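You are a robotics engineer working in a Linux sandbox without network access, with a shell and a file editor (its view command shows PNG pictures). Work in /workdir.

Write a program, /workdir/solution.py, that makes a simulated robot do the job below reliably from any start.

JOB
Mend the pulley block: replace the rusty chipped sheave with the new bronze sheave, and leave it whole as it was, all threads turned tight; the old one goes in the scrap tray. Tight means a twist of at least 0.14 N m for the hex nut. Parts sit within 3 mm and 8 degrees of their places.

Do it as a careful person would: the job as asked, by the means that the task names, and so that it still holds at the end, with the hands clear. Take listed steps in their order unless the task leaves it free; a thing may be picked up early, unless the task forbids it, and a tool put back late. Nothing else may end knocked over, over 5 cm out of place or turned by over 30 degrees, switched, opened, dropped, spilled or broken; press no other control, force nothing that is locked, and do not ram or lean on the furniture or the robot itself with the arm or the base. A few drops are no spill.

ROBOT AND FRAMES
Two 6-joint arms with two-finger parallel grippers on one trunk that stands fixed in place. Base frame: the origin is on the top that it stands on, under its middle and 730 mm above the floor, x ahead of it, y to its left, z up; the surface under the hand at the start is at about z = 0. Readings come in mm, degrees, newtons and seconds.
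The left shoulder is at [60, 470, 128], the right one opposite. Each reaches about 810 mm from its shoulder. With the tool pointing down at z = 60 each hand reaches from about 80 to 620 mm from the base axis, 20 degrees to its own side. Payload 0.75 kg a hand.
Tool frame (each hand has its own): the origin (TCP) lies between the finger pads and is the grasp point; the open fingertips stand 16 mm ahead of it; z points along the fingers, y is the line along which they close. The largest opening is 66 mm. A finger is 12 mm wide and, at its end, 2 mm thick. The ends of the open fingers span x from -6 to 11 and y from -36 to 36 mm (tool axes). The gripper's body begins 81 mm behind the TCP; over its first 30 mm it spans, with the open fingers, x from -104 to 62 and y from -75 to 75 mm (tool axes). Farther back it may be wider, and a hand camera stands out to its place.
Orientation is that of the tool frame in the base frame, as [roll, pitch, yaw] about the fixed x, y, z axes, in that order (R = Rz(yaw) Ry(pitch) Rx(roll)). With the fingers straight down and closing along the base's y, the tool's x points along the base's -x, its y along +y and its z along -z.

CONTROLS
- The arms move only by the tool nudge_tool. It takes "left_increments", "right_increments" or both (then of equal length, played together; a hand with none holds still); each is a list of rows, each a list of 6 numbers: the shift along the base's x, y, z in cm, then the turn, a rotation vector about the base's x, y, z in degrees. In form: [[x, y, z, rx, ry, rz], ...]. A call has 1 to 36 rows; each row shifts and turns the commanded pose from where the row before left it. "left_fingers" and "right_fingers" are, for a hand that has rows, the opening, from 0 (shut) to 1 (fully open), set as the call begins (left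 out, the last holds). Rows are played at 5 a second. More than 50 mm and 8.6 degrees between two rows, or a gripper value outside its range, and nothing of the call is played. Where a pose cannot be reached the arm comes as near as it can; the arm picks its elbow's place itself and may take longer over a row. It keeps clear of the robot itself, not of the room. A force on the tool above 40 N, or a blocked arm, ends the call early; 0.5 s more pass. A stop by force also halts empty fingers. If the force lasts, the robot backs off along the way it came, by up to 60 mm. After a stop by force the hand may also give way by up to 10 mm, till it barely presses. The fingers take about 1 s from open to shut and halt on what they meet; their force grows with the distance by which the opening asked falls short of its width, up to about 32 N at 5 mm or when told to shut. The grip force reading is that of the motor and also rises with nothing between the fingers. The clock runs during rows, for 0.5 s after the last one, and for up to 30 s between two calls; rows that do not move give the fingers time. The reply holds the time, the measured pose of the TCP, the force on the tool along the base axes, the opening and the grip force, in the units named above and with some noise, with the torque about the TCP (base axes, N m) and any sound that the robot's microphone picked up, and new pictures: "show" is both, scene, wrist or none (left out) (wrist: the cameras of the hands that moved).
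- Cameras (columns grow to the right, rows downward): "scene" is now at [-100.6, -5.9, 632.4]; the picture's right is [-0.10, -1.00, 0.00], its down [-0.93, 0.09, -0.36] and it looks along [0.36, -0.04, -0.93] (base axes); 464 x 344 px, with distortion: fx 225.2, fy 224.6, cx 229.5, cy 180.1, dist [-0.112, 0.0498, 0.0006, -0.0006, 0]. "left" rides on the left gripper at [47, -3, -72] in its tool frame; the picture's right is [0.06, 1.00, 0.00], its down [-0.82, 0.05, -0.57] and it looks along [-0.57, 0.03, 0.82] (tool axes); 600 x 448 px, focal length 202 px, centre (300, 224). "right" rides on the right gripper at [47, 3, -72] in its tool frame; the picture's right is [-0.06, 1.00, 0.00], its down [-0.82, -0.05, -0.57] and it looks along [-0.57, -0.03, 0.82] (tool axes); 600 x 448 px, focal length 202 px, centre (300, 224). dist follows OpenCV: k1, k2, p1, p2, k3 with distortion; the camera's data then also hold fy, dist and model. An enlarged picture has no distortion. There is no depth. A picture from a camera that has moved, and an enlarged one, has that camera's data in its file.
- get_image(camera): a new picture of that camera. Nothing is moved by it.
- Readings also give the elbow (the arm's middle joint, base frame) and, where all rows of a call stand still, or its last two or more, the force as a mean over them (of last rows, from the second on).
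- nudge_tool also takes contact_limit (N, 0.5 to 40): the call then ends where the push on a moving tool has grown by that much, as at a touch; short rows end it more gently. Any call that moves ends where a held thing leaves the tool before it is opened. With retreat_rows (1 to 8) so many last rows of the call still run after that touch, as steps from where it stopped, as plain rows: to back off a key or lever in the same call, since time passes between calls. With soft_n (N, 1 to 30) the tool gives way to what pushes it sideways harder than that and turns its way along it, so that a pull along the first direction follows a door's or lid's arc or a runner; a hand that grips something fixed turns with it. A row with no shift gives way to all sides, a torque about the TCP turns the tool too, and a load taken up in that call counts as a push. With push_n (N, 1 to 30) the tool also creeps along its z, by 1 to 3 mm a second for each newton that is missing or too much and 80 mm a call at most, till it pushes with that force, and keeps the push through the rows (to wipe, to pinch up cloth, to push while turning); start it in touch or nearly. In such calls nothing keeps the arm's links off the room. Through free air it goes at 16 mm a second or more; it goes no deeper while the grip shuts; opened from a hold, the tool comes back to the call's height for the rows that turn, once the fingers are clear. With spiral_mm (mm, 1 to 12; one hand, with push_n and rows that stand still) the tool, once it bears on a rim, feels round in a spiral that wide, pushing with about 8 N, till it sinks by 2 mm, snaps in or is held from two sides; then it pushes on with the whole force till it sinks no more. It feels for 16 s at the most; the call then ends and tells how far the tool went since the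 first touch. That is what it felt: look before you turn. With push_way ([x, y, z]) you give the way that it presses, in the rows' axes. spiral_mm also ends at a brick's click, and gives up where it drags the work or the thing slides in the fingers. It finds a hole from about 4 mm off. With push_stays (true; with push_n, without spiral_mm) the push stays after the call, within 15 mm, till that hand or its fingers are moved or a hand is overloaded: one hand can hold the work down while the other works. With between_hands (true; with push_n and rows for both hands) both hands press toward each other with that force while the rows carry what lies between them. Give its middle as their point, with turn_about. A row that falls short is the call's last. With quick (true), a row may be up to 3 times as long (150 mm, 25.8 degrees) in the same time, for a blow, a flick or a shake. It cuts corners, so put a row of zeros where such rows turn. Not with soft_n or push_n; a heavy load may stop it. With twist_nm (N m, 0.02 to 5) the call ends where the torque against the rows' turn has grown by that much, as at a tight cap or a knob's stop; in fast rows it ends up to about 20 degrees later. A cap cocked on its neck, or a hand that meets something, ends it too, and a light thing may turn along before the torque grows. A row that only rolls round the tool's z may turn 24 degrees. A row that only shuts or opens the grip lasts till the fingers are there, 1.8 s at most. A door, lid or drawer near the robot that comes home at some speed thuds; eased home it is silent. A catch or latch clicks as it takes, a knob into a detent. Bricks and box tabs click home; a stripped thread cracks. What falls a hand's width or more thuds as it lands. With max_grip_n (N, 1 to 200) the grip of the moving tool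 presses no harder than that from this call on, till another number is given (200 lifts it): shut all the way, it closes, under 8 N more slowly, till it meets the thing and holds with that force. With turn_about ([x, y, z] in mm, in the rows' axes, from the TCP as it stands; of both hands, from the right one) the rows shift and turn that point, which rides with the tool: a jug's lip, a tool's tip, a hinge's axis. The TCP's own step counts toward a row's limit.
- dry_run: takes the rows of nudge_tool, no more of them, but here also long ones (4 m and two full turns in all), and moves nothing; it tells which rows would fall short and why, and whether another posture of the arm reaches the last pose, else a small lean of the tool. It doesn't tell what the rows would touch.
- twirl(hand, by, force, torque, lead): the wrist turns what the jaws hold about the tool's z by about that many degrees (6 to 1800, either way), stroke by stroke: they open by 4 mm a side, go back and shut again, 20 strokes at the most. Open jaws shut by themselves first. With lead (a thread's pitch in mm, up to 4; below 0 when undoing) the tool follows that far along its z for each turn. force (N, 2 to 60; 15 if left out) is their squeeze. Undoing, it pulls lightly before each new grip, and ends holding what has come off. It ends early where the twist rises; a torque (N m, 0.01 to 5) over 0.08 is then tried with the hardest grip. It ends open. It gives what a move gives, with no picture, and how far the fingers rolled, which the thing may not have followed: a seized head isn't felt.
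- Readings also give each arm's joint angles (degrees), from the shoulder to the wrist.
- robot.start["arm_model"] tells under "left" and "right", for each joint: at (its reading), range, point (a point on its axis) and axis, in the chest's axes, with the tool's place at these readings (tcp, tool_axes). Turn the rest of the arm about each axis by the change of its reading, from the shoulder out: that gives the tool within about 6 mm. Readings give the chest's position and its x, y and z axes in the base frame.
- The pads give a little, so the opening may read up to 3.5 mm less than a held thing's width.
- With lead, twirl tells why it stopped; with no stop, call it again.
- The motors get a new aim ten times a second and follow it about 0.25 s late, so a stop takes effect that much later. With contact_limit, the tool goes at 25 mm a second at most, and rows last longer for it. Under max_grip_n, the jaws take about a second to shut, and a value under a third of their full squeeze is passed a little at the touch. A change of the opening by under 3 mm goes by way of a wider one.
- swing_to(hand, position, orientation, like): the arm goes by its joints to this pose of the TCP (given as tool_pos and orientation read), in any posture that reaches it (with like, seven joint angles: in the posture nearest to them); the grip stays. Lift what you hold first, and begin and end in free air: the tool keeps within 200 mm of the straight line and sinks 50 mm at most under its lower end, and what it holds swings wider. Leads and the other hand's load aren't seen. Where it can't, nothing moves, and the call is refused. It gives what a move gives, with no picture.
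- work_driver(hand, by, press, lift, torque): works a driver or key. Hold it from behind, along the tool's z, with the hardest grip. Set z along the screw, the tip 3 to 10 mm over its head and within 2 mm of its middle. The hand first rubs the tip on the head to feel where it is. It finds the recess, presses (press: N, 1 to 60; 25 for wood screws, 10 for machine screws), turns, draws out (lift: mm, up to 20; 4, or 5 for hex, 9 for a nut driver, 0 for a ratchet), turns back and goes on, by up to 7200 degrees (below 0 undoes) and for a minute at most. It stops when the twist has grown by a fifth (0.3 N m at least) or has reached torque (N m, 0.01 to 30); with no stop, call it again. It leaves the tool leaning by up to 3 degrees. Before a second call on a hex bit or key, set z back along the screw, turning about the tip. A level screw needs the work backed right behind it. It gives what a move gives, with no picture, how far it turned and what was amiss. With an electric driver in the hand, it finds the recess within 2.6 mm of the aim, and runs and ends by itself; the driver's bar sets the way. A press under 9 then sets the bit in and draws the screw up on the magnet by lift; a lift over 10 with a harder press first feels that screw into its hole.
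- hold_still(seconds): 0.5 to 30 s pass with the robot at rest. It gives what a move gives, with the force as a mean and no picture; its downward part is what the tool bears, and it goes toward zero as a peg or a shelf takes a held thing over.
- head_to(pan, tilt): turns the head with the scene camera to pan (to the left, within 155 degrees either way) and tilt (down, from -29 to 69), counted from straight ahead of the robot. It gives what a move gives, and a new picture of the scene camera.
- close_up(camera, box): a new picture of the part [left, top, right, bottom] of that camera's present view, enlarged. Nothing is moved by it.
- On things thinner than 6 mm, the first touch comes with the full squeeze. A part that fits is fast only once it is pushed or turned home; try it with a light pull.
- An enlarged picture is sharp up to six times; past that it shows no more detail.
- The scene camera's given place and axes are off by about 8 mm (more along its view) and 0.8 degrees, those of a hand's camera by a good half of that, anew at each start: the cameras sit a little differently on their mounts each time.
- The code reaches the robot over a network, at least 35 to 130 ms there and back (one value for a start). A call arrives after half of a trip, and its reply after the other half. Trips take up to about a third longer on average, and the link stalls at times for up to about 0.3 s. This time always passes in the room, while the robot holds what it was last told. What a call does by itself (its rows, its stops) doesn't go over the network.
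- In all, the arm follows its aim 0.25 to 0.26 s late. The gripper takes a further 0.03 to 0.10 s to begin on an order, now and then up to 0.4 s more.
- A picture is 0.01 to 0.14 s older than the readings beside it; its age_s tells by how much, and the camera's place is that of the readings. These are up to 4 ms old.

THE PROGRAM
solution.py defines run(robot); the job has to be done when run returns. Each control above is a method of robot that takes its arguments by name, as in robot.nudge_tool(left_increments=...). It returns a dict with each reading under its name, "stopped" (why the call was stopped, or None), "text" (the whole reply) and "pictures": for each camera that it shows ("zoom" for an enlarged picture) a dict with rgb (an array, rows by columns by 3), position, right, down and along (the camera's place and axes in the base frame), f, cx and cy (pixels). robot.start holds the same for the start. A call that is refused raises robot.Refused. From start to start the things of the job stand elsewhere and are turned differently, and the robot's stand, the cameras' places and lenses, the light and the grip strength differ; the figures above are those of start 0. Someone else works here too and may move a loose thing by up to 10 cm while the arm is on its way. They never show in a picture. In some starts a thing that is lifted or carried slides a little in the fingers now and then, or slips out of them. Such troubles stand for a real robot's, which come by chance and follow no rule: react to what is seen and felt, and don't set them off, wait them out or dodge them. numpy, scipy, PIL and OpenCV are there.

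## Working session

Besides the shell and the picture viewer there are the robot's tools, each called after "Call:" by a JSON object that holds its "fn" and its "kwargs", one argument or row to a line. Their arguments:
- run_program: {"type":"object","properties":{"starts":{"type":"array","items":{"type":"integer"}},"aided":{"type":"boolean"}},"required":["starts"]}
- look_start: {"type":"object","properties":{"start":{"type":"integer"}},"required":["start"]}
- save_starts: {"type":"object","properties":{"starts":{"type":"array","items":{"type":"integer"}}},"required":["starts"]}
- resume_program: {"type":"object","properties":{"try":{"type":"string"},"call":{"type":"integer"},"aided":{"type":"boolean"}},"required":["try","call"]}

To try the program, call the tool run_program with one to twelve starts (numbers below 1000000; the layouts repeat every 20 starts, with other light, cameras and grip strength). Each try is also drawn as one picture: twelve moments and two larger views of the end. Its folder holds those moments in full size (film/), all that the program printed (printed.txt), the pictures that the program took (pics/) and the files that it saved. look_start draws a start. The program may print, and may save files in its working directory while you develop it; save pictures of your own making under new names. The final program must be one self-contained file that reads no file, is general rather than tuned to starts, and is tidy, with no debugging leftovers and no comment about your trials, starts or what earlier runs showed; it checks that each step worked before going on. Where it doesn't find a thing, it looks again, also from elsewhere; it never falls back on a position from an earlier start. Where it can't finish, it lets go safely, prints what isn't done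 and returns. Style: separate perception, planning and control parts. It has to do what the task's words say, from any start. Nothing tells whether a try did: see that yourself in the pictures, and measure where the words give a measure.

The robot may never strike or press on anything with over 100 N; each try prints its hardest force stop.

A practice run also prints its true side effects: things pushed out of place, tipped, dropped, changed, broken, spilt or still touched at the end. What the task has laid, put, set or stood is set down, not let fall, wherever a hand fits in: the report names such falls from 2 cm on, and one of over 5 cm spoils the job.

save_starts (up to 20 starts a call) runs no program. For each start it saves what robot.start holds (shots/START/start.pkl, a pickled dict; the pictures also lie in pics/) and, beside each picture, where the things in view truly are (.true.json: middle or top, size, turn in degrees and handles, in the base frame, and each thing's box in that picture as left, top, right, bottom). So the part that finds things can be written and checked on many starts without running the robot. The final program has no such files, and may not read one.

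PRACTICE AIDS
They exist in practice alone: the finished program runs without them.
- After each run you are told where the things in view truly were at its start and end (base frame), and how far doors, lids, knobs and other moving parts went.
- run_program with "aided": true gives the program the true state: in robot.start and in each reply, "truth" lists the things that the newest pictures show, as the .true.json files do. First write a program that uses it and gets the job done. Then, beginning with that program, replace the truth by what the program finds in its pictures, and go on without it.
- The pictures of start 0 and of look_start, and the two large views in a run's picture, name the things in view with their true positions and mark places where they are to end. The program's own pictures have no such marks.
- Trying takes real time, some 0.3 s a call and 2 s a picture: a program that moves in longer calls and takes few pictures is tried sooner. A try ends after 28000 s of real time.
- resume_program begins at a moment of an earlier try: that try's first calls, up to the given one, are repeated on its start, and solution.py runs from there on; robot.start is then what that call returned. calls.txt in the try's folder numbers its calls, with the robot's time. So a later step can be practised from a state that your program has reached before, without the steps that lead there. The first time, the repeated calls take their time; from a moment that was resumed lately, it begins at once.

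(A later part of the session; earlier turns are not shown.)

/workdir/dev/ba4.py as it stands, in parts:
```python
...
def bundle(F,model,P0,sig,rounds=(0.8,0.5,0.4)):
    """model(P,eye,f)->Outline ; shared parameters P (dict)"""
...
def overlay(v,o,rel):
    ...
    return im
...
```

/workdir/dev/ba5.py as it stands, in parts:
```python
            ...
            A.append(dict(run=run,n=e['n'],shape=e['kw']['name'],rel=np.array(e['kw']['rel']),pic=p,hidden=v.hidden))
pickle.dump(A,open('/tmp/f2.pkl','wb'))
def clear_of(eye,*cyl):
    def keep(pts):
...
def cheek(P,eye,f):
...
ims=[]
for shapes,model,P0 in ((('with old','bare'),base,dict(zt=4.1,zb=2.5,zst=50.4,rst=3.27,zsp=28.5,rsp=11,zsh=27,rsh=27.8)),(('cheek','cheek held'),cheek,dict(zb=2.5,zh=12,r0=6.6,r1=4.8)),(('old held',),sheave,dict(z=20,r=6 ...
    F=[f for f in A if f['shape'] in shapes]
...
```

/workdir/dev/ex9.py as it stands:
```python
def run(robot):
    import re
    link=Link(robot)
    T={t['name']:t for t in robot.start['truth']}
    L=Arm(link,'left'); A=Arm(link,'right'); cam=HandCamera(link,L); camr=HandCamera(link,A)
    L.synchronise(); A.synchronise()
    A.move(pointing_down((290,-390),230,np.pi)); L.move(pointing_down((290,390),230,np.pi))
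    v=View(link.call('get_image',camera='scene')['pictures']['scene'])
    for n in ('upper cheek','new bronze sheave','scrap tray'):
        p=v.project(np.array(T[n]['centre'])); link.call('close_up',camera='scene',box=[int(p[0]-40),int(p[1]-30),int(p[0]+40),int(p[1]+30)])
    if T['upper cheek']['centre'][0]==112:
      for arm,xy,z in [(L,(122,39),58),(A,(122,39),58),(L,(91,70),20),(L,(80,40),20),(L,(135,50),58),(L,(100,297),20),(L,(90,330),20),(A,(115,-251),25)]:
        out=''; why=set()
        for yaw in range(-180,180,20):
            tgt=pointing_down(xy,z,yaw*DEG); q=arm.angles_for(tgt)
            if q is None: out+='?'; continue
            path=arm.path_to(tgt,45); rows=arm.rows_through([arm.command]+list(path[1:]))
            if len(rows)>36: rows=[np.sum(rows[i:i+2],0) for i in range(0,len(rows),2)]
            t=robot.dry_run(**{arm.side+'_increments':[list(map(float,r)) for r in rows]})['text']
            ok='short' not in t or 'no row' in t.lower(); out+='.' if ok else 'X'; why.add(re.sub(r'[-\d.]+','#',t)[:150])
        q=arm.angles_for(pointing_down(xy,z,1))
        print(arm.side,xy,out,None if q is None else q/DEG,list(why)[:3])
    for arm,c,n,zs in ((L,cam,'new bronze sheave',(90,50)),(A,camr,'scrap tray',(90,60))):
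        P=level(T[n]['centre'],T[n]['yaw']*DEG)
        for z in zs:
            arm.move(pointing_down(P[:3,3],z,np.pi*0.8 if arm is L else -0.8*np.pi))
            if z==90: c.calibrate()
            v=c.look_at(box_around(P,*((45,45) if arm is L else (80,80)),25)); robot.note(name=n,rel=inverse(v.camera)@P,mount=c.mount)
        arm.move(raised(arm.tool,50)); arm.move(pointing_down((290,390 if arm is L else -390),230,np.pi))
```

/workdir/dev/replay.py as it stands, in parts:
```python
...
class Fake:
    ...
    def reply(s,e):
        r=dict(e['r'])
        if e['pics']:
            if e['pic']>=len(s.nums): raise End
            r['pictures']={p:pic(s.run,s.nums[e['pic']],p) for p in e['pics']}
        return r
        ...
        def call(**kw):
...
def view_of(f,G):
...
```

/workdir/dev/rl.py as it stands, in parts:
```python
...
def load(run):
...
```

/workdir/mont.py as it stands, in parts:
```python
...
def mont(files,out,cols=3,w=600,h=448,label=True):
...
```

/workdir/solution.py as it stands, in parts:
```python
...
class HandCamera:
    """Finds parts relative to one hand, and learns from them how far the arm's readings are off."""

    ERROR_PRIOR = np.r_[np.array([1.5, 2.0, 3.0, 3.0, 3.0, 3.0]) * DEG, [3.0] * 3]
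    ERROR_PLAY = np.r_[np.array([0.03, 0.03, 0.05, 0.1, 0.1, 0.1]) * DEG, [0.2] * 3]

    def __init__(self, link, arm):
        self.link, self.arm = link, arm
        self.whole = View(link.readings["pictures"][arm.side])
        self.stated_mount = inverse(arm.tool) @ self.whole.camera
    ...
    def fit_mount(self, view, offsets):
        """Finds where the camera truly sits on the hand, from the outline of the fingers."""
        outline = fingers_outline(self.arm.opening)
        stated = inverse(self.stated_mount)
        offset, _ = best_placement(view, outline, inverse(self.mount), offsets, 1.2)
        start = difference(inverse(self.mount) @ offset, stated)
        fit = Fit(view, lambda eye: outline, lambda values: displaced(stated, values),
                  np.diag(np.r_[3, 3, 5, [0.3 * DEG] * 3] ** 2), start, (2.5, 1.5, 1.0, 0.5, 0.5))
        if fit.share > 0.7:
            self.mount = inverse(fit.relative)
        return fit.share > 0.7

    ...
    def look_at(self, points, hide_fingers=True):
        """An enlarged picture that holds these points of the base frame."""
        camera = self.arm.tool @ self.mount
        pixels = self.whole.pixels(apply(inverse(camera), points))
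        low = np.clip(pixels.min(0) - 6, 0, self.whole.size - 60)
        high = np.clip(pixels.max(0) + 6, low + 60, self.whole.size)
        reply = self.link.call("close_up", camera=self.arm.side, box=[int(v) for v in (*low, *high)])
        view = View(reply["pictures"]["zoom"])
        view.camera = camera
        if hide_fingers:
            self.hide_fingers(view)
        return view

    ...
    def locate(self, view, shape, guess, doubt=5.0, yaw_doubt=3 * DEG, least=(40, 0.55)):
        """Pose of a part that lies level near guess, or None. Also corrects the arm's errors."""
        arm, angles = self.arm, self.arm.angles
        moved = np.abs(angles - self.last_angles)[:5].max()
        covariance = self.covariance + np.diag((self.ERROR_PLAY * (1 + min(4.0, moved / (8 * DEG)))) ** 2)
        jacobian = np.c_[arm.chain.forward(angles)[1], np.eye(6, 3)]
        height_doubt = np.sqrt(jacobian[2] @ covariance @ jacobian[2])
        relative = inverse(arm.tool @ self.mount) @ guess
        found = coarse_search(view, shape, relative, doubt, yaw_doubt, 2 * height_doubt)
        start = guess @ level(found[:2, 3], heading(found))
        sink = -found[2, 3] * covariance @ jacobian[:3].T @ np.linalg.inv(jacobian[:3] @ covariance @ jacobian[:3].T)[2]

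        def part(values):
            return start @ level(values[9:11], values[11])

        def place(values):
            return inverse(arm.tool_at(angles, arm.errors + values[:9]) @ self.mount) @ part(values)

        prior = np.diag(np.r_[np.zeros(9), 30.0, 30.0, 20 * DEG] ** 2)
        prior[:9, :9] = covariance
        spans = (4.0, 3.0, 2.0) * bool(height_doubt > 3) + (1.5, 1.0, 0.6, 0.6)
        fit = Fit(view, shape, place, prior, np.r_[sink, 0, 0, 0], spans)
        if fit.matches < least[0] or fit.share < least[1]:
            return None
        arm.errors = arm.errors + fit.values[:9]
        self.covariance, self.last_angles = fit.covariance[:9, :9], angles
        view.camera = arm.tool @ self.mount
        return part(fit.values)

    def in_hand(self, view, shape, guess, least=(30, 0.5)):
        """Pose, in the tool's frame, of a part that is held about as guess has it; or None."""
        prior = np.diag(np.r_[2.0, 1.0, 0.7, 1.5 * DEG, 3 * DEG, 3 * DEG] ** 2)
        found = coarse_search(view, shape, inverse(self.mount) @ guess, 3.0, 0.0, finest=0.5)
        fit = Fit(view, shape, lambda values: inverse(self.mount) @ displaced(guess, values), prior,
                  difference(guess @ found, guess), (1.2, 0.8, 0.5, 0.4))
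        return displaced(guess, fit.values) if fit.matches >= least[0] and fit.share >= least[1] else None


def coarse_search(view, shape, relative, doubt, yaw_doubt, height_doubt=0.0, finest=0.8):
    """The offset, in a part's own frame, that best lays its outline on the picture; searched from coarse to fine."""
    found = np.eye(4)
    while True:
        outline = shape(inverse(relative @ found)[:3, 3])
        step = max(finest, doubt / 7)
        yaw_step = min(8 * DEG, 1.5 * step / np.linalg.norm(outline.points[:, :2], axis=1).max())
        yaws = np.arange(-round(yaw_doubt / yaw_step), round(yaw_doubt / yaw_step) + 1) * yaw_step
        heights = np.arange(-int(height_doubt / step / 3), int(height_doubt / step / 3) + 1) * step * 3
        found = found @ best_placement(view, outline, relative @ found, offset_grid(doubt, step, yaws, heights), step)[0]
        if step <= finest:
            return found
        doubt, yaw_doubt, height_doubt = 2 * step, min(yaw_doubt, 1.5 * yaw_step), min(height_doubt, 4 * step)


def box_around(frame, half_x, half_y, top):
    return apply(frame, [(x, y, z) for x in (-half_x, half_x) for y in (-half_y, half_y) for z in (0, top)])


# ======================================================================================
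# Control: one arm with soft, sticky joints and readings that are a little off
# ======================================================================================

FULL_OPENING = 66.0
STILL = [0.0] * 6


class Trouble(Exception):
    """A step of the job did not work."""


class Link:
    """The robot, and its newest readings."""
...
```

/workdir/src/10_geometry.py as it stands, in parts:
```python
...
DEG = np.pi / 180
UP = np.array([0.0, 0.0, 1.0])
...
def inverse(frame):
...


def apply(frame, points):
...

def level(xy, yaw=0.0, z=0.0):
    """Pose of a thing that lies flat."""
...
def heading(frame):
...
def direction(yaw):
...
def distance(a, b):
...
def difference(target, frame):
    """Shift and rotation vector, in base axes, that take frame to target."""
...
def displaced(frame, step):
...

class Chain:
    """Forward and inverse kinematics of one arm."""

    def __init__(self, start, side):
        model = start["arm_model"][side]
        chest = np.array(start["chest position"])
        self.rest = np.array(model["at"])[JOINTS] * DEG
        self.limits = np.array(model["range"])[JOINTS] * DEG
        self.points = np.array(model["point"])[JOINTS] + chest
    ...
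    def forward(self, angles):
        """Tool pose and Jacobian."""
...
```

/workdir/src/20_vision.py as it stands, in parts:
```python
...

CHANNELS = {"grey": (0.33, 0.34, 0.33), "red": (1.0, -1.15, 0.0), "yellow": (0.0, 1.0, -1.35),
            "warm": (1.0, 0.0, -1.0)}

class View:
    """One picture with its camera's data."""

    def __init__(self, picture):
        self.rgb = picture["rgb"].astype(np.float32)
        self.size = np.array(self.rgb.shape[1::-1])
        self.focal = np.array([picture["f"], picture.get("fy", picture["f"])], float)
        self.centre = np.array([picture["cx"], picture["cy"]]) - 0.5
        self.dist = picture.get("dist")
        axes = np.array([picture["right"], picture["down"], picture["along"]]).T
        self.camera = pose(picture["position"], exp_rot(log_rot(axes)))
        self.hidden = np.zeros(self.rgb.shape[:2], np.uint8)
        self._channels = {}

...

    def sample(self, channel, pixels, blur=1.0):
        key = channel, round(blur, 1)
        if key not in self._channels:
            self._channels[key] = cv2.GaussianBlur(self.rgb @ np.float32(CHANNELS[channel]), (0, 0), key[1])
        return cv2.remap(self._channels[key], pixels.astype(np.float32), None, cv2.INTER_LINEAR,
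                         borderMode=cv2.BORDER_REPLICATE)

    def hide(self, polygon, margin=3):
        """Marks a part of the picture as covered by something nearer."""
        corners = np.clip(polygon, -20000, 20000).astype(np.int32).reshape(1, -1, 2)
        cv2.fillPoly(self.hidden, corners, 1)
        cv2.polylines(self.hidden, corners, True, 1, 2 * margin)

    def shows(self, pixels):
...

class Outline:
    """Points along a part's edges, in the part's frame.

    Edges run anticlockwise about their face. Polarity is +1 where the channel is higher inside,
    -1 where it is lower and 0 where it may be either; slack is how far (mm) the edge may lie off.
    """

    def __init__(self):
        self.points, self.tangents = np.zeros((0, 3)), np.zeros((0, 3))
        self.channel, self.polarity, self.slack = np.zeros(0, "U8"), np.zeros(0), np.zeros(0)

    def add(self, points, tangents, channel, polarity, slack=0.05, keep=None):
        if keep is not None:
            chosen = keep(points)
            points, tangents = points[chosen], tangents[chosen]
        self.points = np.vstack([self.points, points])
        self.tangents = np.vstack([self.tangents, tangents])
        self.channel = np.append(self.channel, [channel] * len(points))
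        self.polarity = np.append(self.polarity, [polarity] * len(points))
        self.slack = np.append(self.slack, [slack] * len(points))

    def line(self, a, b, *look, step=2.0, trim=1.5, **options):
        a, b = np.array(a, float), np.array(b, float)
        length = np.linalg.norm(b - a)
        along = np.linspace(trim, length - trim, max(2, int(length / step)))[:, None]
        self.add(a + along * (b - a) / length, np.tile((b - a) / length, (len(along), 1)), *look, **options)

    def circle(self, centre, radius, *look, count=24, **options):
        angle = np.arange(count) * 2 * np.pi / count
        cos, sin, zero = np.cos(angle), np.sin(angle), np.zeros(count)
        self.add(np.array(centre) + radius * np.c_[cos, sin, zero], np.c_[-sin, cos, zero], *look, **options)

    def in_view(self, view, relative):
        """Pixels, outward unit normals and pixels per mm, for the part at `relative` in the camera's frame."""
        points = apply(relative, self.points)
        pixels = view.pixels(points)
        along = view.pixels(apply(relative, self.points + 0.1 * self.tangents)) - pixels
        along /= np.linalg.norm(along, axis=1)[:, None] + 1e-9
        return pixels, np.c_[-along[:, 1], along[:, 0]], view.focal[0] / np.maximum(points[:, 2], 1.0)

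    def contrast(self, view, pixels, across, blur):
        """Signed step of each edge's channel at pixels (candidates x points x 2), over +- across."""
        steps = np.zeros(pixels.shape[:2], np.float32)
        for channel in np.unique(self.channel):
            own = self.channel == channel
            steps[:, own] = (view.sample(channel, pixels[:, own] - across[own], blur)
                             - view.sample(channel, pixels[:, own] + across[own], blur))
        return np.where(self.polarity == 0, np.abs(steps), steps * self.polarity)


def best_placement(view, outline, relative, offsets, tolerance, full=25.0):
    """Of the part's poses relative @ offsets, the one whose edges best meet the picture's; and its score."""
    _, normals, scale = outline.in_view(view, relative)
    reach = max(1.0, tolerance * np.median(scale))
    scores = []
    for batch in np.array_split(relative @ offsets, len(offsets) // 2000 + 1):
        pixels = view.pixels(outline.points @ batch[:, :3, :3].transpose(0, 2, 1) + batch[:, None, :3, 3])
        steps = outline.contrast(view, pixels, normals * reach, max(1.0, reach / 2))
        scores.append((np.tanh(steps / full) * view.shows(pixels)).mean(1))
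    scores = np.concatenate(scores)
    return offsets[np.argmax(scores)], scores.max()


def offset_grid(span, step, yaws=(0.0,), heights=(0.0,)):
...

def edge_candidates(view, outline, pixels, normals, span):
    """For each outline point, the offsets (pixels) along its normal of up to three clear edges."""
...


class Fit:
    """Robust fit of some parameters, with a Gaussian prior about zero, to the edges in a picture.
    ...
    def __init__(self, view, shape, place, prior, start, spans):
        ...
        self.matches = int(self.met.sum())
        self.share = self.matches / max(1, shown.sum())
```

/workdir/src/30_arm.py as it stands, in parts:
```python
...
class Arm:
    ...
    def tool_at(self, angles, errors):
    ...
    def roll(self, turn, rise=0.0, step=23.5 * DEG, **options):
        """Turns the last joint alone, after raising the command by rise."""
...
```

View /workdir/v/m.png

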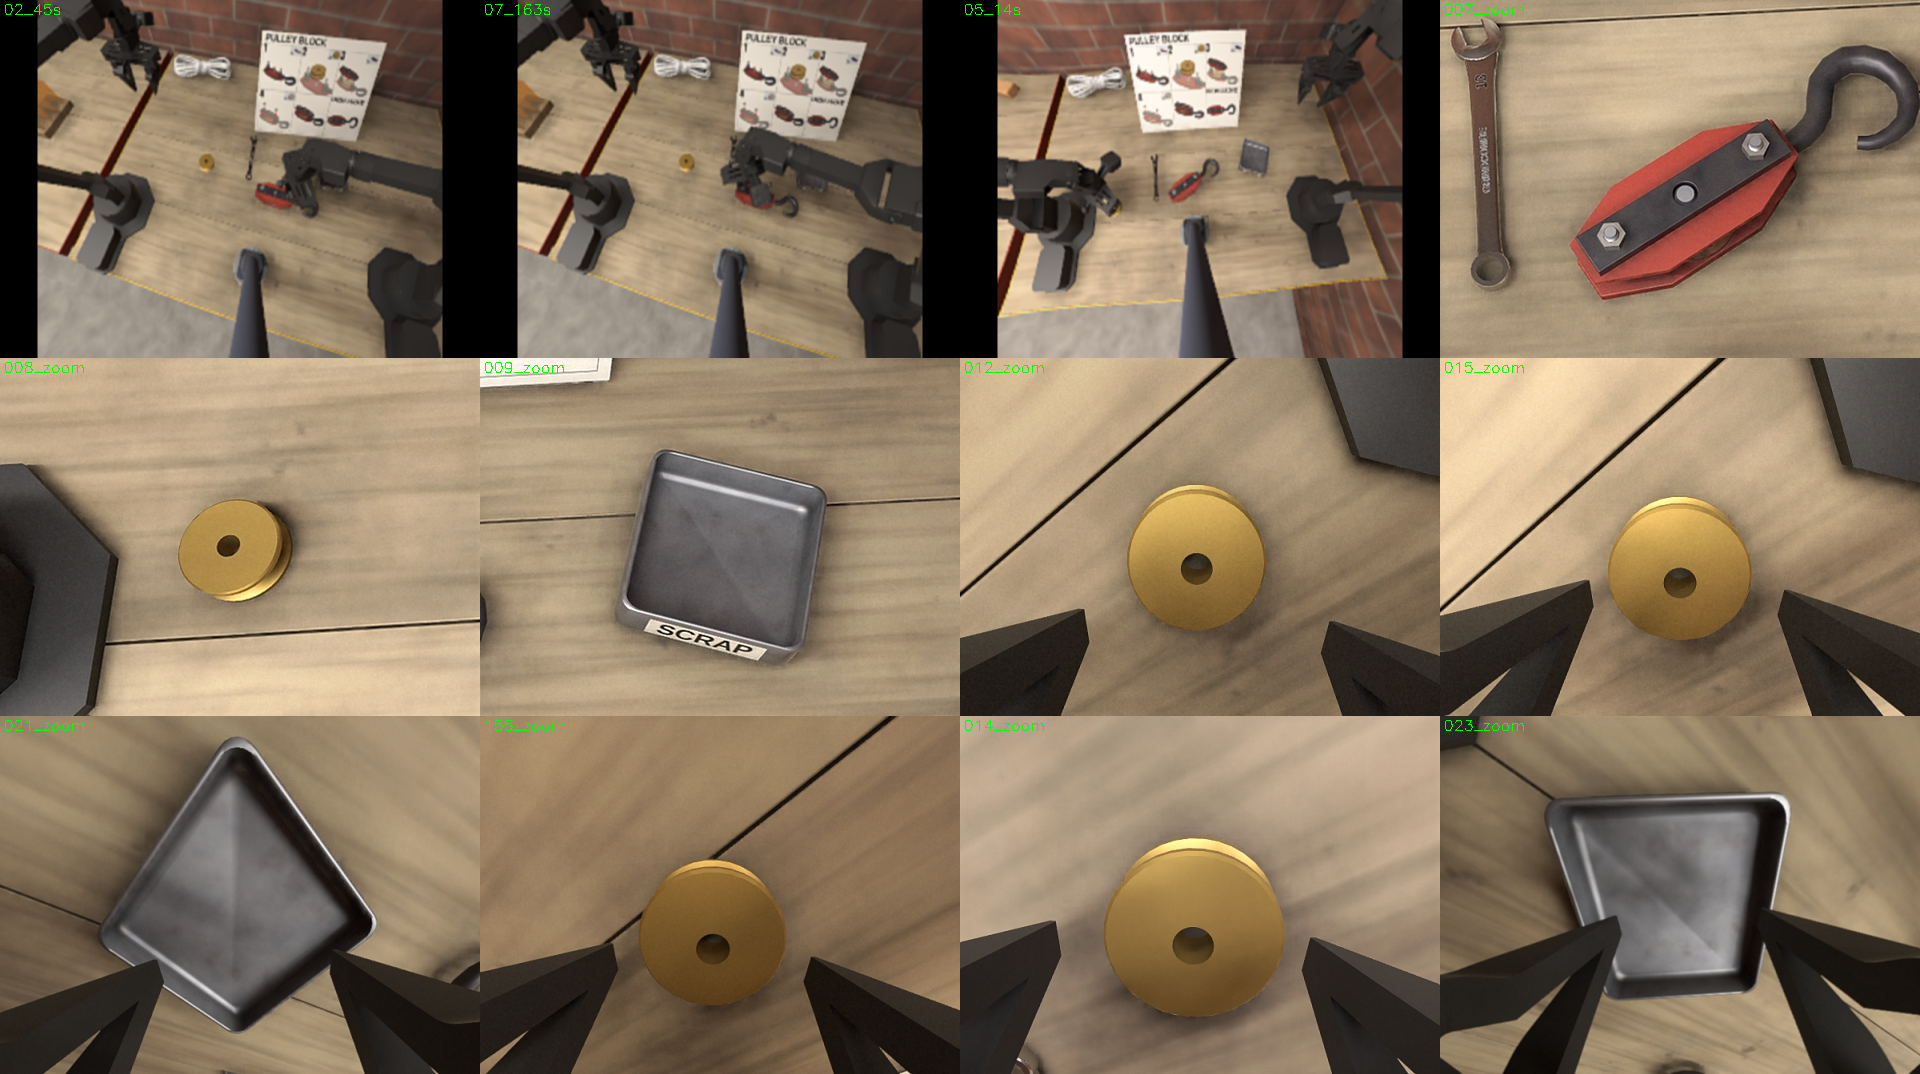

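```bash
cd /workdir; python3 - <<'E'
s=open('src/20_vision.py').read()
a=s.index('CHANNELS ='); b=s.index('class View')
s=s[:a]+'''# How an edge shows: by colour weights whose sum is higher inside it, or by any change of colour.
RED, GREY, DARK, ANY = np.float32([(1, -1.15, 0), (-1, 0, 1.4), (-0.33, -0.34, -0.33), (0, 0, 0)])


'''+s[b:]
a=s.index('    def sample(self'); b=s.index('    def hide(self')
s=s[:a]+'''    def sample(self, pixels, blur=1.0):
        blur = round(blur, 1)
        if blur not in self._blurred:
            self._blurred[blur] = cv2.GaussianBlur(self.rgb, (0, 0), blur)
        return cv2.remap(self._blurred[blur], pixels.astype(np.float32), None, cv2.INTER_LINEAR,
                         borderMode=cv2.BORDER_REPLICATE)

'''+s[b:]
s=s.replace("self._channels = {}","self._blurred = {}")
a=s.index('class Outline'); b=s.index('    def in_view(self')
s=s[:a]+'''class Outline:
    """Points along a part's edges, in the part's frame.

    Edges run anticlockwise about their face; slack is how far (mm) an edge may lie off.
    """

    def __init__(self):
        self.points, self.tangents = np.zeros((0, 3)), np.zeros((0, 3))
        self.looks, self.slack = np.zeros((0, 3), np.float32), np.zeros(0)

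    def add(self, points, tangents, look, slack=0.05, keep=None):
        if keep is not None:
            chosen = keep(points)
            points, tangents = points[chosen], tangents[chosen]
        self.points = np.vstack([self.points, points])
        self.tangents = np.vstack([self.tangents, tangents])
        self.looks = np.vstack([self.looks, np.tile(look, (len(points), 1))])
        self.slack = np.append(self.slack, [slack] * len(points))

    def line(self, a, b, look, step=2.0, trim=1.5, **options):
        a, b = np.array(a, float), np.array(b, float)
        length = np.linalg.norm(b - a)
        along = np.linspace(trim, length - trim, max(2, int(length / step)))[:, None]
        self.add(a + along * (b - a) / length, np.tile((b - a) / length, (len(along), 1)), look, **options)

    def circle(self, centre, radius, look, count=24, **options):
        angle = np.arange(count) * 2 * np.pi / count
        cos, sin, zero = np.cos(angle), np.sin(angle), np.zeros(count)
        self.add(np.array(centre) + radius * np.c_[cos, sin, zero], np.c_[-sin, cos, zero], look, **options)

'''+s[b:]
a=s.index('    def contrast(self'); b=s.index('def best_placement')
s=s[:a]+'''    def contrast(self, view, pixels, across, blur):
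        """How strongly each edge shows at pixels (candidates x points x 2), over +- across."""
        change = view.sample(pixels - across, blur) - view.sample(pixels + across, blur)
        return np.where(self.looks.any(1), np.einsum("cpk,pk->cp", change, self.looks),
                        np.sqrt(np.einsum("cpk,cpk->cp", change, change) / 3))


'''+s[b:]
h=open('src/24_handcam.py').read()
a=h.index('def coarse_search'); b=h.index('def box_around')
s=s.replace('''        self.share = self.matches / max(1, shown.sum())
''','''        self.share = self.matches / max(1, shown.sum())
        self.good = self.matches >= 30 and self.share >= 0.55
''')
s=s.replace('def edge_candidates',h[a:b]+'def edge_candidates')
s+='''

def fit_level(view, shape, guess, doubt, yaw_doubt, height_doubt):
    """Pose of a part that lies level near guess, with the camera where the view has it; and the fit."""
    relative = inverse(view.camera) @ guess
    found = coarse_search(view, shape, relative, doubt, yaw_doubt, min(doubt, height_doubt))
    fit = Fit(view, shape, lambda values: relative @ level(values[:2], values[3], values[2]),
              np.diag([doubt, doubt, height_doubt, 1.0]) ** 2, np.r_[found[:3, 3], heading(found)], (1.5, 1.0, 0.6, 0.4))
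    return view.camera @ fit.relative, fit
'''
open('src/20_vision.py','w').write(s)
s=open('src/10_geometry.py').read()
s=s.replace('''class Chain''','''def box_around(frame, half_x, half_y, top):
    return apply(frame, [(x, y, z) for x in (-half_x, half_x) for y in (-half_y, half_y) for z in (0, top)])


def polygon(radius, count):
    return radius * direction(np.arange(count) * 2 * np.pi / count).T


def rectangle(half_x, half_y):
    return np.array([(1, -1), (1, 1), (-1, 1), (-1, -1)]) * (half_x, half_y)


def tilt(frame):
    return np.arccos(min(1.0, abs(frame[2, 2])))


class Chain''')
open('src/10_geometry.py','w').write(s)
E
cat > src/22_shapes.py <<'E'


# ---- The parts' outlines as seen from an eye. Each part has its origin in the middle of its underside. ----

CHEEK_CORNERS = np.array([(66, -13), (66, 13), (30, 29), (-30, 29), (-66, 13), (-66, -13), (-30, -29), (30, -29)])
STRAP_CORNERS = rectangle(61.75, 11.9)
TRAY_CORNERS = rectangle(54.5, 59.5)
NUT_CORNERS = polygon(13.1 / np.sqrt(3), 6)
SHEAVE_SEAT, SHEAVE_HEIGHT, SHEAVE_RADIUS = 7.0, 20.0, 28.0
CHEEK_SEAT, CHEEK_HEIGHT = 28.5, 12.0
NUT_SEAT, NUT_HEIGHT = 40.5, 6.5
STUD_X, STUD_TOP, PIN_TOP = 46.0, 50.8, 39.9
TRAY_FLOOR, TRAY_RIM = 4.0, 24.0
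FINGERTIP = 16.0


def sides(corners, eye):
    """Each side of a convex polygon, and how far the eye stands out beyond it."""
    for a, b in zip(corners, np.roll(corners, -1, axis=0)):
        outward = np.array([b[1] - a[1], a[0] - b[0]]) / np.linalg.norm(b - a)
        yield a, b, (eye[:2] - a) @ outward


def seen_past(eye, posts):
    """A test for points that no round upright post (x, radius, bottom, top) hides from the eye."""
    def seen(points):
        clear = np.ones(len(points), bool)
        for x, radius, bottom, top in posts:
            for z in np.linspace(bottom, top, 7):
                ray = points + (eye - points) * ((z - points[:, 2]) / (eye[2] - points[:, 2]))[:, None]
                clear &= (z < points[:, 2] + 1.5) | (np.hypot(ray[:, 0] - x, ray[:, 1]) > radius + 1)
        return clear
    return seen


def add_cheek(outline, eye, seat, foot):
    """The cheek's edges; on the eye's side, the red ends at the height foot."""
    for a, b, beyond in sides(CHEEK_CORNERS, eye):
        if beyond >= 0:
            outline.line((*a, foot), (*b, foot), RED, slack=0.1 + foot * beyond / eye[2])
        elif a[0] != b[0] or -beyond < 0.35 * (eye[2] - seat):
            outline.line((*a, seat + 4.1), (*b, seat + 4.1), RED)
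    for a, b, beyond in sides(STRAP_CORNERS, eye):
        against_red = a[0] != b[0] or -beyond < 0.35 * (eye[2] - seat)
        outline.line((*a, seat + 11.5), (*b, seat + 11.5), -RED if against_red else ANY,
                     slack=0.05 if beyond < 0 else 0.3)


def add_tips(outline):
    outline.circle((0, 0, PIN_TOP), 4.93, ANY)
    for end in (-1, 1):
        outline.circle((end * STUD_X, 0, STUD_TOP), 3.15, ANY, count=12, slack=0.1)


def closed_block_outline(eye):
    outline = Outline()
    add_cheek(outline, eye, CHEEK_SEAT, 2.5)
    add_tips(outline)
    return outline


def open_block_outline(eye, with_sheave=False):
    outline = Outline()
    posts = [(0, 6, SHEAVE_SEAT, PIN_TOP)] + [(0, SHEAVE_RADIUS, SHEAVE_SEAT, 26)] * with_sheave
    for end in (-1, 1):
        posts += [(end * STUD_X, 11, SHEAVE_SEAT, CHEEK_SEAT), (end * STUD_X, 4, CHEEK_SEAT, STUD_TOP)]
        posts += [(end * x, 8, 12, 22) for x in (60, 72)]  # the hook's shank, at either end
    seen = seen_past(eye, posts)
    for a, b, beyond in sides(CHEEK_CORNERS, eye):
        z, slack = (6.2, 0.05) if beyond < 0 else (2.5, 0.1 + 2.5 * beyond / eye[2])
        outline.line((*a, z), (*b, z), RED, slack=slack, keep=seen)
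    for end in (-1, 1):
        outline.circle((end * STUD_X, 0, CHEEK_SEAT - 0.2), 11, ANY, count=30, keep=seen)
    if with_sheave:
        outline.circle((0, 0, SHEAVE_SEAT + 18.8), SHEAVE_RADIUS, ANY, count=60, slack=0.25, keep=seen)
    add_tips(outline)
    return outline


def block_with_sheave_outline(eye):
    return open_block_outline(eye, with_sheave=True)


def cheek_outline(eye):
    outline = Outline()
    add_cheek(outline, eye, 0.0, 1.0)
    for x, radius in (-STUD_X, 4.8), (0, 6.85), (STUD_X, 4.8):
        outline.circle((x, 0, CHEEK_HEIGHT), radius, ANY)
    return outline


def sheave_outline(eye):
    outline = Outline()

    def facing(points):
        return points[:, :2] @ eye[:2] > SHEAVE_RADIUS ** 2

    outline.circle((0, 0, 18.8), SHEAVE_RADIUS, ANY, count=90, keep=lambda points: ~facing(points))
    outline.circle((0, 0, 1.2), SHEAVE_RADIUS, ANY, count=90, keep=facing, slack=0.2)
    outline.circle((0, 0, SHEAVE_HEIGHT), 6.35, ANY, count=36)
    return outline


def nut_outline(eye):
    outline = Outline()
    for a, b, beyond in sides(NUT_CORNERS, eye):
        outline.line((*a, NUT_HEIGHT), (*b, NUT_HEIGHT), ANY, step=0.7, trim=0.8)
        if beyond > 0.1 * eye[2]:
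            outline.line((*a, 0), (*b, 0), ANY, step=1.4, trim=0.8, slack=0.15)
    return outline


def loose_nut_outline(eye):
    outline = nut_outline(eye)
    outline.circle((0, 0, NUT_HEIGHT), 4.3, ANY, count=30)
    return outline


def tray_outline(eye):
    outline = Outline()
    for a, b, beyond in sides(TRAY_CORNERS, eye):
        z, slack = (TRAY_RIM, 0.5) if beyond < 0 else (4.0, 1.0)
        outline.line((*a, z), (*b, z), GREY, trim=12, slack=slack)
    return outline


def finger_corners(opening, side, outer=26.0, inner=40.0):
    """A finger's silhouette in the tool's frame: down its outer edge, across its tip, up its inner edge."""
    y = opening / 2 - 0.13
    back, near, far = np.array([(8.3, y + 2.0, FINGERTIP), (8.3, y, FINGERTIP), (-1.5, y, FINGERTIP)])
    corners = [back + outer * np.array([0.204, 0.433, -1]), back, near, far, far + inner * np.array([-0.36, 0.101, -1])]
    return np.array(corners) * (1, side, 1)


def fingers_outline(opening):
    outline = Outline()
    for side in (1, -1):
        corners = finger_corners(opening, side)
        for first in (0, 2, 3):
            outline.line(*corners[first:first + 2][::side], DARK, step=0.7 if first == 2 else 1.2, slack=0.0)
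    return outline
E
cat > src/23_things.py <<'E'


# ---- The things of the job, and what is known of them ----

class Thing:
    """Something on the table. Its pose is None until it has been seen."""

    name, colour, outline = "", "", None
    corners, height = None, 0.0
    period = np.pi  # the least turn after which it looks the same
    pose = None

    def hull(self, frame):
        return apply(frame, [(*corner, z) for corner in self.corners for z in (0, self.height)])

    def surroundings(self, frame, margin):
        return box_around(frame, *(self.corners.max(0) + margin), self.height)


class Tray(Thing):
    name, colour, outline = "scrap tray", "grey", staticmethod(tray_outline)
    corners, height = TRAY_CORNERS, 26.0


class Part(Thing):
    """A thing that is taken off the block or put on it. While it is mounted, the block's pose gives its own."""

    width = opening = 0.0  # of the fingers: on it, and to go round it
    grip_height = grip_ahead = 0.0  # of the fingertips above its underside; of its middle along the tool's x
    weight = 0.0  # N
    entry = 0.0  # height of the tips of the posts that it goes over
    holes = [(0.0, 0.0, 0.0)]

    def __init__(self, name, seat, mounted):
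        self.name, self.seat, self.mounted = name, seat, mounted


class Sheave(Part):
    outline, corners, height, period = staticmethod(sheave_outline), polygon(28.5, 16), SHEAVE_HEIGHT, 0.0
    width, opening, grip_height, grip_ahead, weight, entry = 55.2, 66.0, 2.5, 2.5, 3.2, PIN_TOP

    def __init__(self, name, colour, mounted):
        super().__init__(name, pose(UP * SHEAVE_SEAT), mounted)
        self.colour = colour


class Cheek(Part):
    colour, outline, corners, height = "red", staticmethod(cheek_outline), CHEEK_CORNERS, CHEEK_HEIGHT
    width, opening, grip_height, grip_ahead, weight, entry = 23.7, 40.0, 6.8, 3.0, 3.7, STUD_TOP
    holes = [(-STUD_X, 0.0, 0.0), (STUD_X, 0.0, 0.0)]

    def __init__(self):
        super().__init__("upper cheek", pose(UP * CHEEK_SEAT), True)


class Nut(Part):
    colour, outline, corners, height, period = "any", staticmethod(loose_nut_outline), NUT_CORNERS, NUT_HEIGHT, 60 * DEG
    width, opening, grip_height, entry = 12.0, 32.0, 1.3, STUD_TOP

    def __init__(self, name, end):
        super().__init__(name, pose((end * STUD_X, 0, NUT_SEAT)), True)
        self.lift = 0.0  # how far up its thread it stands


class Block(Thing):
    """The lower cheek with its hook, studs and pin."""

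    name, colour, corners, height = "pulley block", "red", CHEEK_CORNERS, STUD_TOP

    def __init__(self, cheek, sheaves):
        self.cheek, self.sheaves = cheek, sheaves

    @property
    def outline(self):
        if self.cheek.mounted:
            return closed_block_outline
        return block_with_sheave_outline if any(sheave.mounted for sheave in self.sheaves) else open_block_outline

    def place_of(self, part):
        return self.pose @ part.seat if part.mounted else part.pose
E
cat > src/24_handcam.py <<'E'


# ---- Searching the whole table ----

class TableMap:
    """A picture laid onto the table, with each cell's colour judged against the wood's."""

    CELL = 2.0
    CORNER = np.array([-40.0, -480.0])
    CELLS = np.stack(np.meshgrid(np.arange(340), np.arange(500), indexing="ij"), -1) * CELL + CORNER

    def __init__(self, view, height):
        points = apply(inverse(view.camera), np.dstack([self.CELLS, np.full(self.CELLS.shape[:2], height)]))
        pixels = view.pixels(points)
        self.seen = view.shows(pixels) & (points[..., 2] > 10)
        shades = np.log(view.sample(pixels, 0.6) + 8)
        within_reach = self.seen & (np.abs(self.CELLS - (250, 0)) < (200, 330)).all(-1)
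        wood = np.median(shades[within_reach if within_reach.any() else self.seen], axis=0)
        red, green, blue = np.moveaxis(shades - wood, -1, 0)
        light = green - cv2.blur(np.clip(green, -0.3, 0.3), (41, 41))
        odd = (np.hypot(red - green, green - blue) > 0.14) | (np.abs(light) > 0.35)
        self.colours = {"red": (red - green > 0.25) & (green - blue < 0.1), "grey": red - blue < -0.17,
                        "rust": (red - green > 0.22) & (green - blue > 0.05),
                        "bronze": (green - blue > 0.22) & (red - green < 0.25), "any": odd}
        self.bare = self.seen & ~odd
        taken = self.opened(~self.bare, 6)
        paper = self.opened(self.colours["grey"] & (green > 0.1), 16)
        self.room = np.minimum(self.distances(taken), self.distances(paper) - 50)

    def opened(self, mask, width):
        return cv2.morphologyEx(mask.astype(np.uint8), cv2.MORPH_OPEN, np.ones((int(width / self.CELL),) * 2))

    def distances(self, mask):
        return cv2.distanceTransform(1 - mask, cv2.DIST_L2, 5) * self.CELL

    def share_of(self, mask, inner, outer):
        """For each cell, the share of the ring about it that is in mask."""
        offsets = np.arange(-int(outer / self.CELL), int(outer / self.CELL) + 1) * self.CELL
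        radii = np.hypot(offsets, offsets[:, None])
        ring = ((radii >= inner) & (radii <= outer)).astype(np.float32)
        return cv2.filter2D((mask & self.seen).astype(np.float32), -1, ring / ring.sum())

    def patches(self, thing, count):
        """The middles of the patches most like the thing in colour and size, with wood about them."""
        radius = np.linalg.norm(thing.corners, axis=1).mean() * 0.9
        score = self.share_of(self.colours[thing.colour], 0, radius) * self.share_of(self.bare, radius + 4, radius + 40)
        score = cv2.GaussianBlur(score, (0, 0), 1 + radius / 20)
        for _ in range(count):
            middle = self.CELLS[np.unravel_index(score.argmax(), score.shape)]
            if score.max() < 0.12:
                return
            yield middle
            score[np.linalg.norm(self.CELLS - middle, axis=-1) < radius + 8] = 0

    def room_at(self, points):
        """How far each point is from anything that lies on the table."""
        cells = np.round((np.asarray(points)[..., :2] - self.CORNER) / self.CELL).astype(int)
        cells = np.clip(cells, 0, np.array(self.room.shape) - 1)
        return self.room[cells[..., 0], cells[..., 1]]


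class Camera:
    """The scene camera; and what all cameras can do."""

    RANGE_DOUBT = 2.0  # how far along its view a thing may seem off its true height

    def __init__(self, link, name):
        self.link, self.name = link, name
        self.whole = View(link.start["pictures"][name])

    @property
    def pose(self):
        return self.whole.camera

    def prepared(self, view):
        return view

    def picture(self):
        self.whole = View(self.link.call("get_image", camera=self.name)["pictures"][self.name])
        return self.prepared(self.whole)

    def enlarge(self, points):
        """An enlarged picture that holds these points of the base frame."""
        pixels = self.whole.pixels(apply(inverse(self.pose), points))
        middle = (pixels.min(0) + pixels.max(0)) / 2
        low = np.clip(np.minimum(pixels.min(0) - 6, middle - 30), 0, self.whole.size - 60)
        high = np.clip(pixels.max(0) + 6, low + 60, self.whole.size)
        return View(self.link.call("close_up", camera=self.name, box=[int(v) for v in (*low, *high)])["pictures"]["zoom"])

    def look_at(self, points):
        return self.prepared(self.enlarge(points))

    def search(self, view, thing, taken):
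        """The thing's pose wherever the view shows it, but not at the places taken; or None."""
        size = np.linalg.norm(thing.corners, axis=1).max()
        for middle in TableMap(view, thing.height / 2).patches(thing, 6):
            if any(distance(middle, place) < 25 for place in taken):
                continue
            guess = level(middle, 0.0 if thing.pose is None else heading(thing.pose))
            close = self.look_at(box_around(guess, size + 15, size + 15, thing.height))
            found, fit = fit_level(close, thing.outline, guess, 6 + size / 4, thing.period / 2, self.RANGE_DOUBT)
            if fit.good:
                return level(found[:3, 3], heading(found))
        return None


# ---- Looking closely ----

class HandCamera(Camera):
    """Finds parts relative to one hand, and learns from them how far the arm's readings are off."""

    RANGE_DOUBT = 10.0
    ERROR_PRIOR = np.r_[np.array([1.5, 2.0, 3.0, 3.0, 3.0, 3.0]) * DEG, [3.0] * 3]
    ERROR_PLAY = np.r_[np.array([0.03, 0.03, 0.05, 0.1, 0.1, 0.1]) * DEG, [0.2] * 3]

    def __init__(self, link, arm):
        super().__init__(link, arm.side)
        self.arm = arm
        self.stated_mount = inverse(arm.tool) @ self.whole.camera
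        self.mount = self.stated_mount
        self.covariance = np.diag(self.ERROR_PRIOR ** 2)
        self.last_angles, self.last_load = arm.angles, 0.0
        self.calibrated = False
        self.fit_mount(self.whole, offset_grid(9, 0.75, heights=np.arange(-14, 14.1, 2)))

    @property
    def pose(self):
        return self.arm.tool @ self.mount

    def prepared(self, view):
        """Gives the view its true place, and hides the fingers in it."""
        view.camera = self.pose
        for side in (1, -1):
            edge = view.pixels(apply(inverse(self.mount), finger_corners(self.arm.opening, side, 30.0, 75.0)))
            far = 10 * view.focal[0]
            view.hide(np.vstack([edge, edge[-1] + (0, far), edge[0] + (side * far, -0.08 * far)]))
        return view

    def fit_mount(self, view, offsets):
        """Finds where the camera truly sits on the hand, from the outline of the fingers."""
        outline = fingers_outline(self.arm.opening)
        stated = inverse(self.stated_mount)
        offset = best_placement(view, outline, inverse(self.mount), offsets, 1.2)
        start = difference(inverse(self.mount) @ offset, stated)
        fit = Fit(view, lambda eye: outline, lambda values: displaced(stated, values),
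                  np.diag(np.r_[3, 3, 5, [0.3 * DEG] * 3] ** 2), start, (2.5, 1.5, 1.0, 0.5, 0.5))
        if fit.share > 0.7:
            self.mount = inverse(fit.relative)
        return fit.share > 0.7

    def calibrate(self):
        """Refines the mount by an enlarged picture of the open fingers."""
        view = self.enlarge(apply(self.arm.tool, fingers_outline(self.arm.opening).points))
        self.calibrated = (self.fit_mount(view, offset_grid(2, 0.5, heights=np.arange(-3, 3.1)))
                           or self.fit_mount(view, offset_grid(9, 0.75, heights=np.arange(-14, 14.1, 2))))

    def locate(self, view, shape, guess, doubt, yaw_doubt):
        """Pose of a part that lies level near guess, or None. Also corrects the arm's errors."""
        arm, angles = self.arm, self.arm.angles
        moved = np.abs(angles - self.last_angles)[:5].max() / (8 * DEG) + abs(arm.load - self.last_load)
        covariance = self.covariance + np.diag((self.ERROR_PLAY * (1 + min(4.0, moved))) ** 2)
        jacobian = np.c_[arm.chain.forward(angles)[1], np.eye(6, 3)][:3]
        spread = jacobian @ covariance @ jacobian.T
        found = coarse_search(view, shape, inverse(self.pose) @ guess, doubt, yaw_doubt, 2 * np.sqrt(spread[2, 2]))
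        start = guess @ level(found[:2, 3], heading(found))
        sink = -found[2, 3] * covariance @ jacobian.T @ np.linalg.inv(spread)[2]

        def part(values):
            return start @ level(values[9:11], values[11])

        def place(values):
            return inverse(arm.tool_at(angles, arm.errors + values[:9]) @ self.mount) @ part(values)

        prior = np.diag(np.r_[np.zeros(9), 30.0, 30.0, 20 * DEG] ** 2)
        prior[:9, :9] = covariance
        spans = (4.0, 3.0, 2.0) * bool(spread[2, 2] > 9) + (1.5, 1.0, 0.6, 0.6)
        fit = Fit(view, shape, place, prior, np.r_[sink, 0, 0, 0], spans)
        if not fit.good:
            return None
        arm.errors = arm.errors + fit.values[:9]
        self.covariance, self.last_angles, self.last_load = fit.covariance[:9, :9], angles, arm.load
        return part(fit.values)

    def in_hand(self, part, guess):
        """Pose, in the tool's frame, of a part that is held about as guess has it; or None."""
        view = self.look_at(part.surroundings(self.arm.tool @ guess, 6))
        found = coarse_search(view, part.outline, inverse(self.mount) @ guess, 4.0, 0.0, finest=0.6)
        fit = Fit(view, part.outline, lambda values: inverse(self.mount) @ displaced(guess, values),
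                  np.diag([3.0, 1.0, 1.5, 2 * DEG, 4 * DEG, 3 * DEG]) ** 2, difference(guess @ found, guess),
                  (2.0, 1.2, 0.8, 0.5, 0.4))
        return displaced(guess, fit.values) if fit.good else None
E
python3 - <<'E'
s=open('/workdir/src/20_vision.py').read()
s=s.replace("best meet the picture's; and its score.","best meet the picture's.").replace('''    scores = np.concatenate(scores)
    return offsets[np.argmax(scores)], scores.max()''','''    return offsets[np.argmax(np.concatenate(scores))]''').replace("heights), step)[0]","heights), step)")
open('/workdir/src/20_vision.py','w').write(s)
E
cat > dev/ba6.py <<'E'
from ba4 import *
from replay import *
import mont
A=[]
for run in ('010_start0','010_start15','010_start1'):
    L=load(run); Fk=Fake(run)
    for e in L:
        if e['call']=='close_up': last=e
        if e['call']=='note':
            p=Fk.reply(last)['pictures']['zoom']; v=View(p)
            class C: pass
            c=C(); c.mount=np.array(e['kw']['mount']); c.pose=v.camera; c.arm=C(); c.arm.opening=66; HandCamera.prepared(c,v)
            A.append(dict(run=run,n=e['n'],shape=e['kw']['name'],rel=np.array(e['kw']['rel']),pic=p,hidden=v.hidden,tilt=3))
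A+=[f for f in pickle.load(open('/tmp/f2.pkl','rb')) if f['shape'] in('tray','old held')]
def sheave(P,eye,f):
    o=sheave_outline(eye); z=o.points[:,2].copy(); o.points[z==18.8,2]=P['zt']; o.points[z==1.2,2]=P['zb']; o.points[z==20,:2]*=P['r']/6.35; return o
def tray(P,eye,f):
    o=tray_outline(eye); o.points[:,0]*=P['a']/54.5; return o
ims=[]
for shapes,model,P0 in ((('new bronze sheave','old held'),sheave,dict(zt=18.8,zb=1.2,r=6.35)),(('tray','scrap tray'),tray,dict(a=54.5))):
    F=[f for f in A if f['shape'] in shapes]
    for f in F: f['z']=inverse(f['rel'])[2,3]; f['rel']=f['rel']@coarse_search(view_of(f,globals()),lambda eye:model(P0,eye,f),f['rel'],20,6*DEG*(model is tray),12)
    P,R,V=bundle(F,model,P0,dict(zb=2),(4,3,2,1.5,1,0.8,0.5,0.4))
    print(np.array([(inverse(r)[2,3]-f['z']) for r,f in zip(R,F)]))
    ims+=[overlay(v,model(P,inverse(r)[:3,3],f),r) for v,r,f in zip(V,R,F)][1::2]
mont.mont(ims,'/workdir/v/m.png',4,480,358)
E
PYTHONPATH=$PYTHONPATH:.:dev python3 dev/ba6.py
```

```text
median resid 0.047 zt=19.01±0.12 zb=2.92±0.47 r=6.40±0.02
[-2.33 -2.46 -0.07 -0.3   0.17  0.14  0.16  0.23]
median resid 0.085 a=54.72±0.12
[-1.99 -2.77 -0.5  -0.78  3.64  3.13  2.95  3.42]
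```

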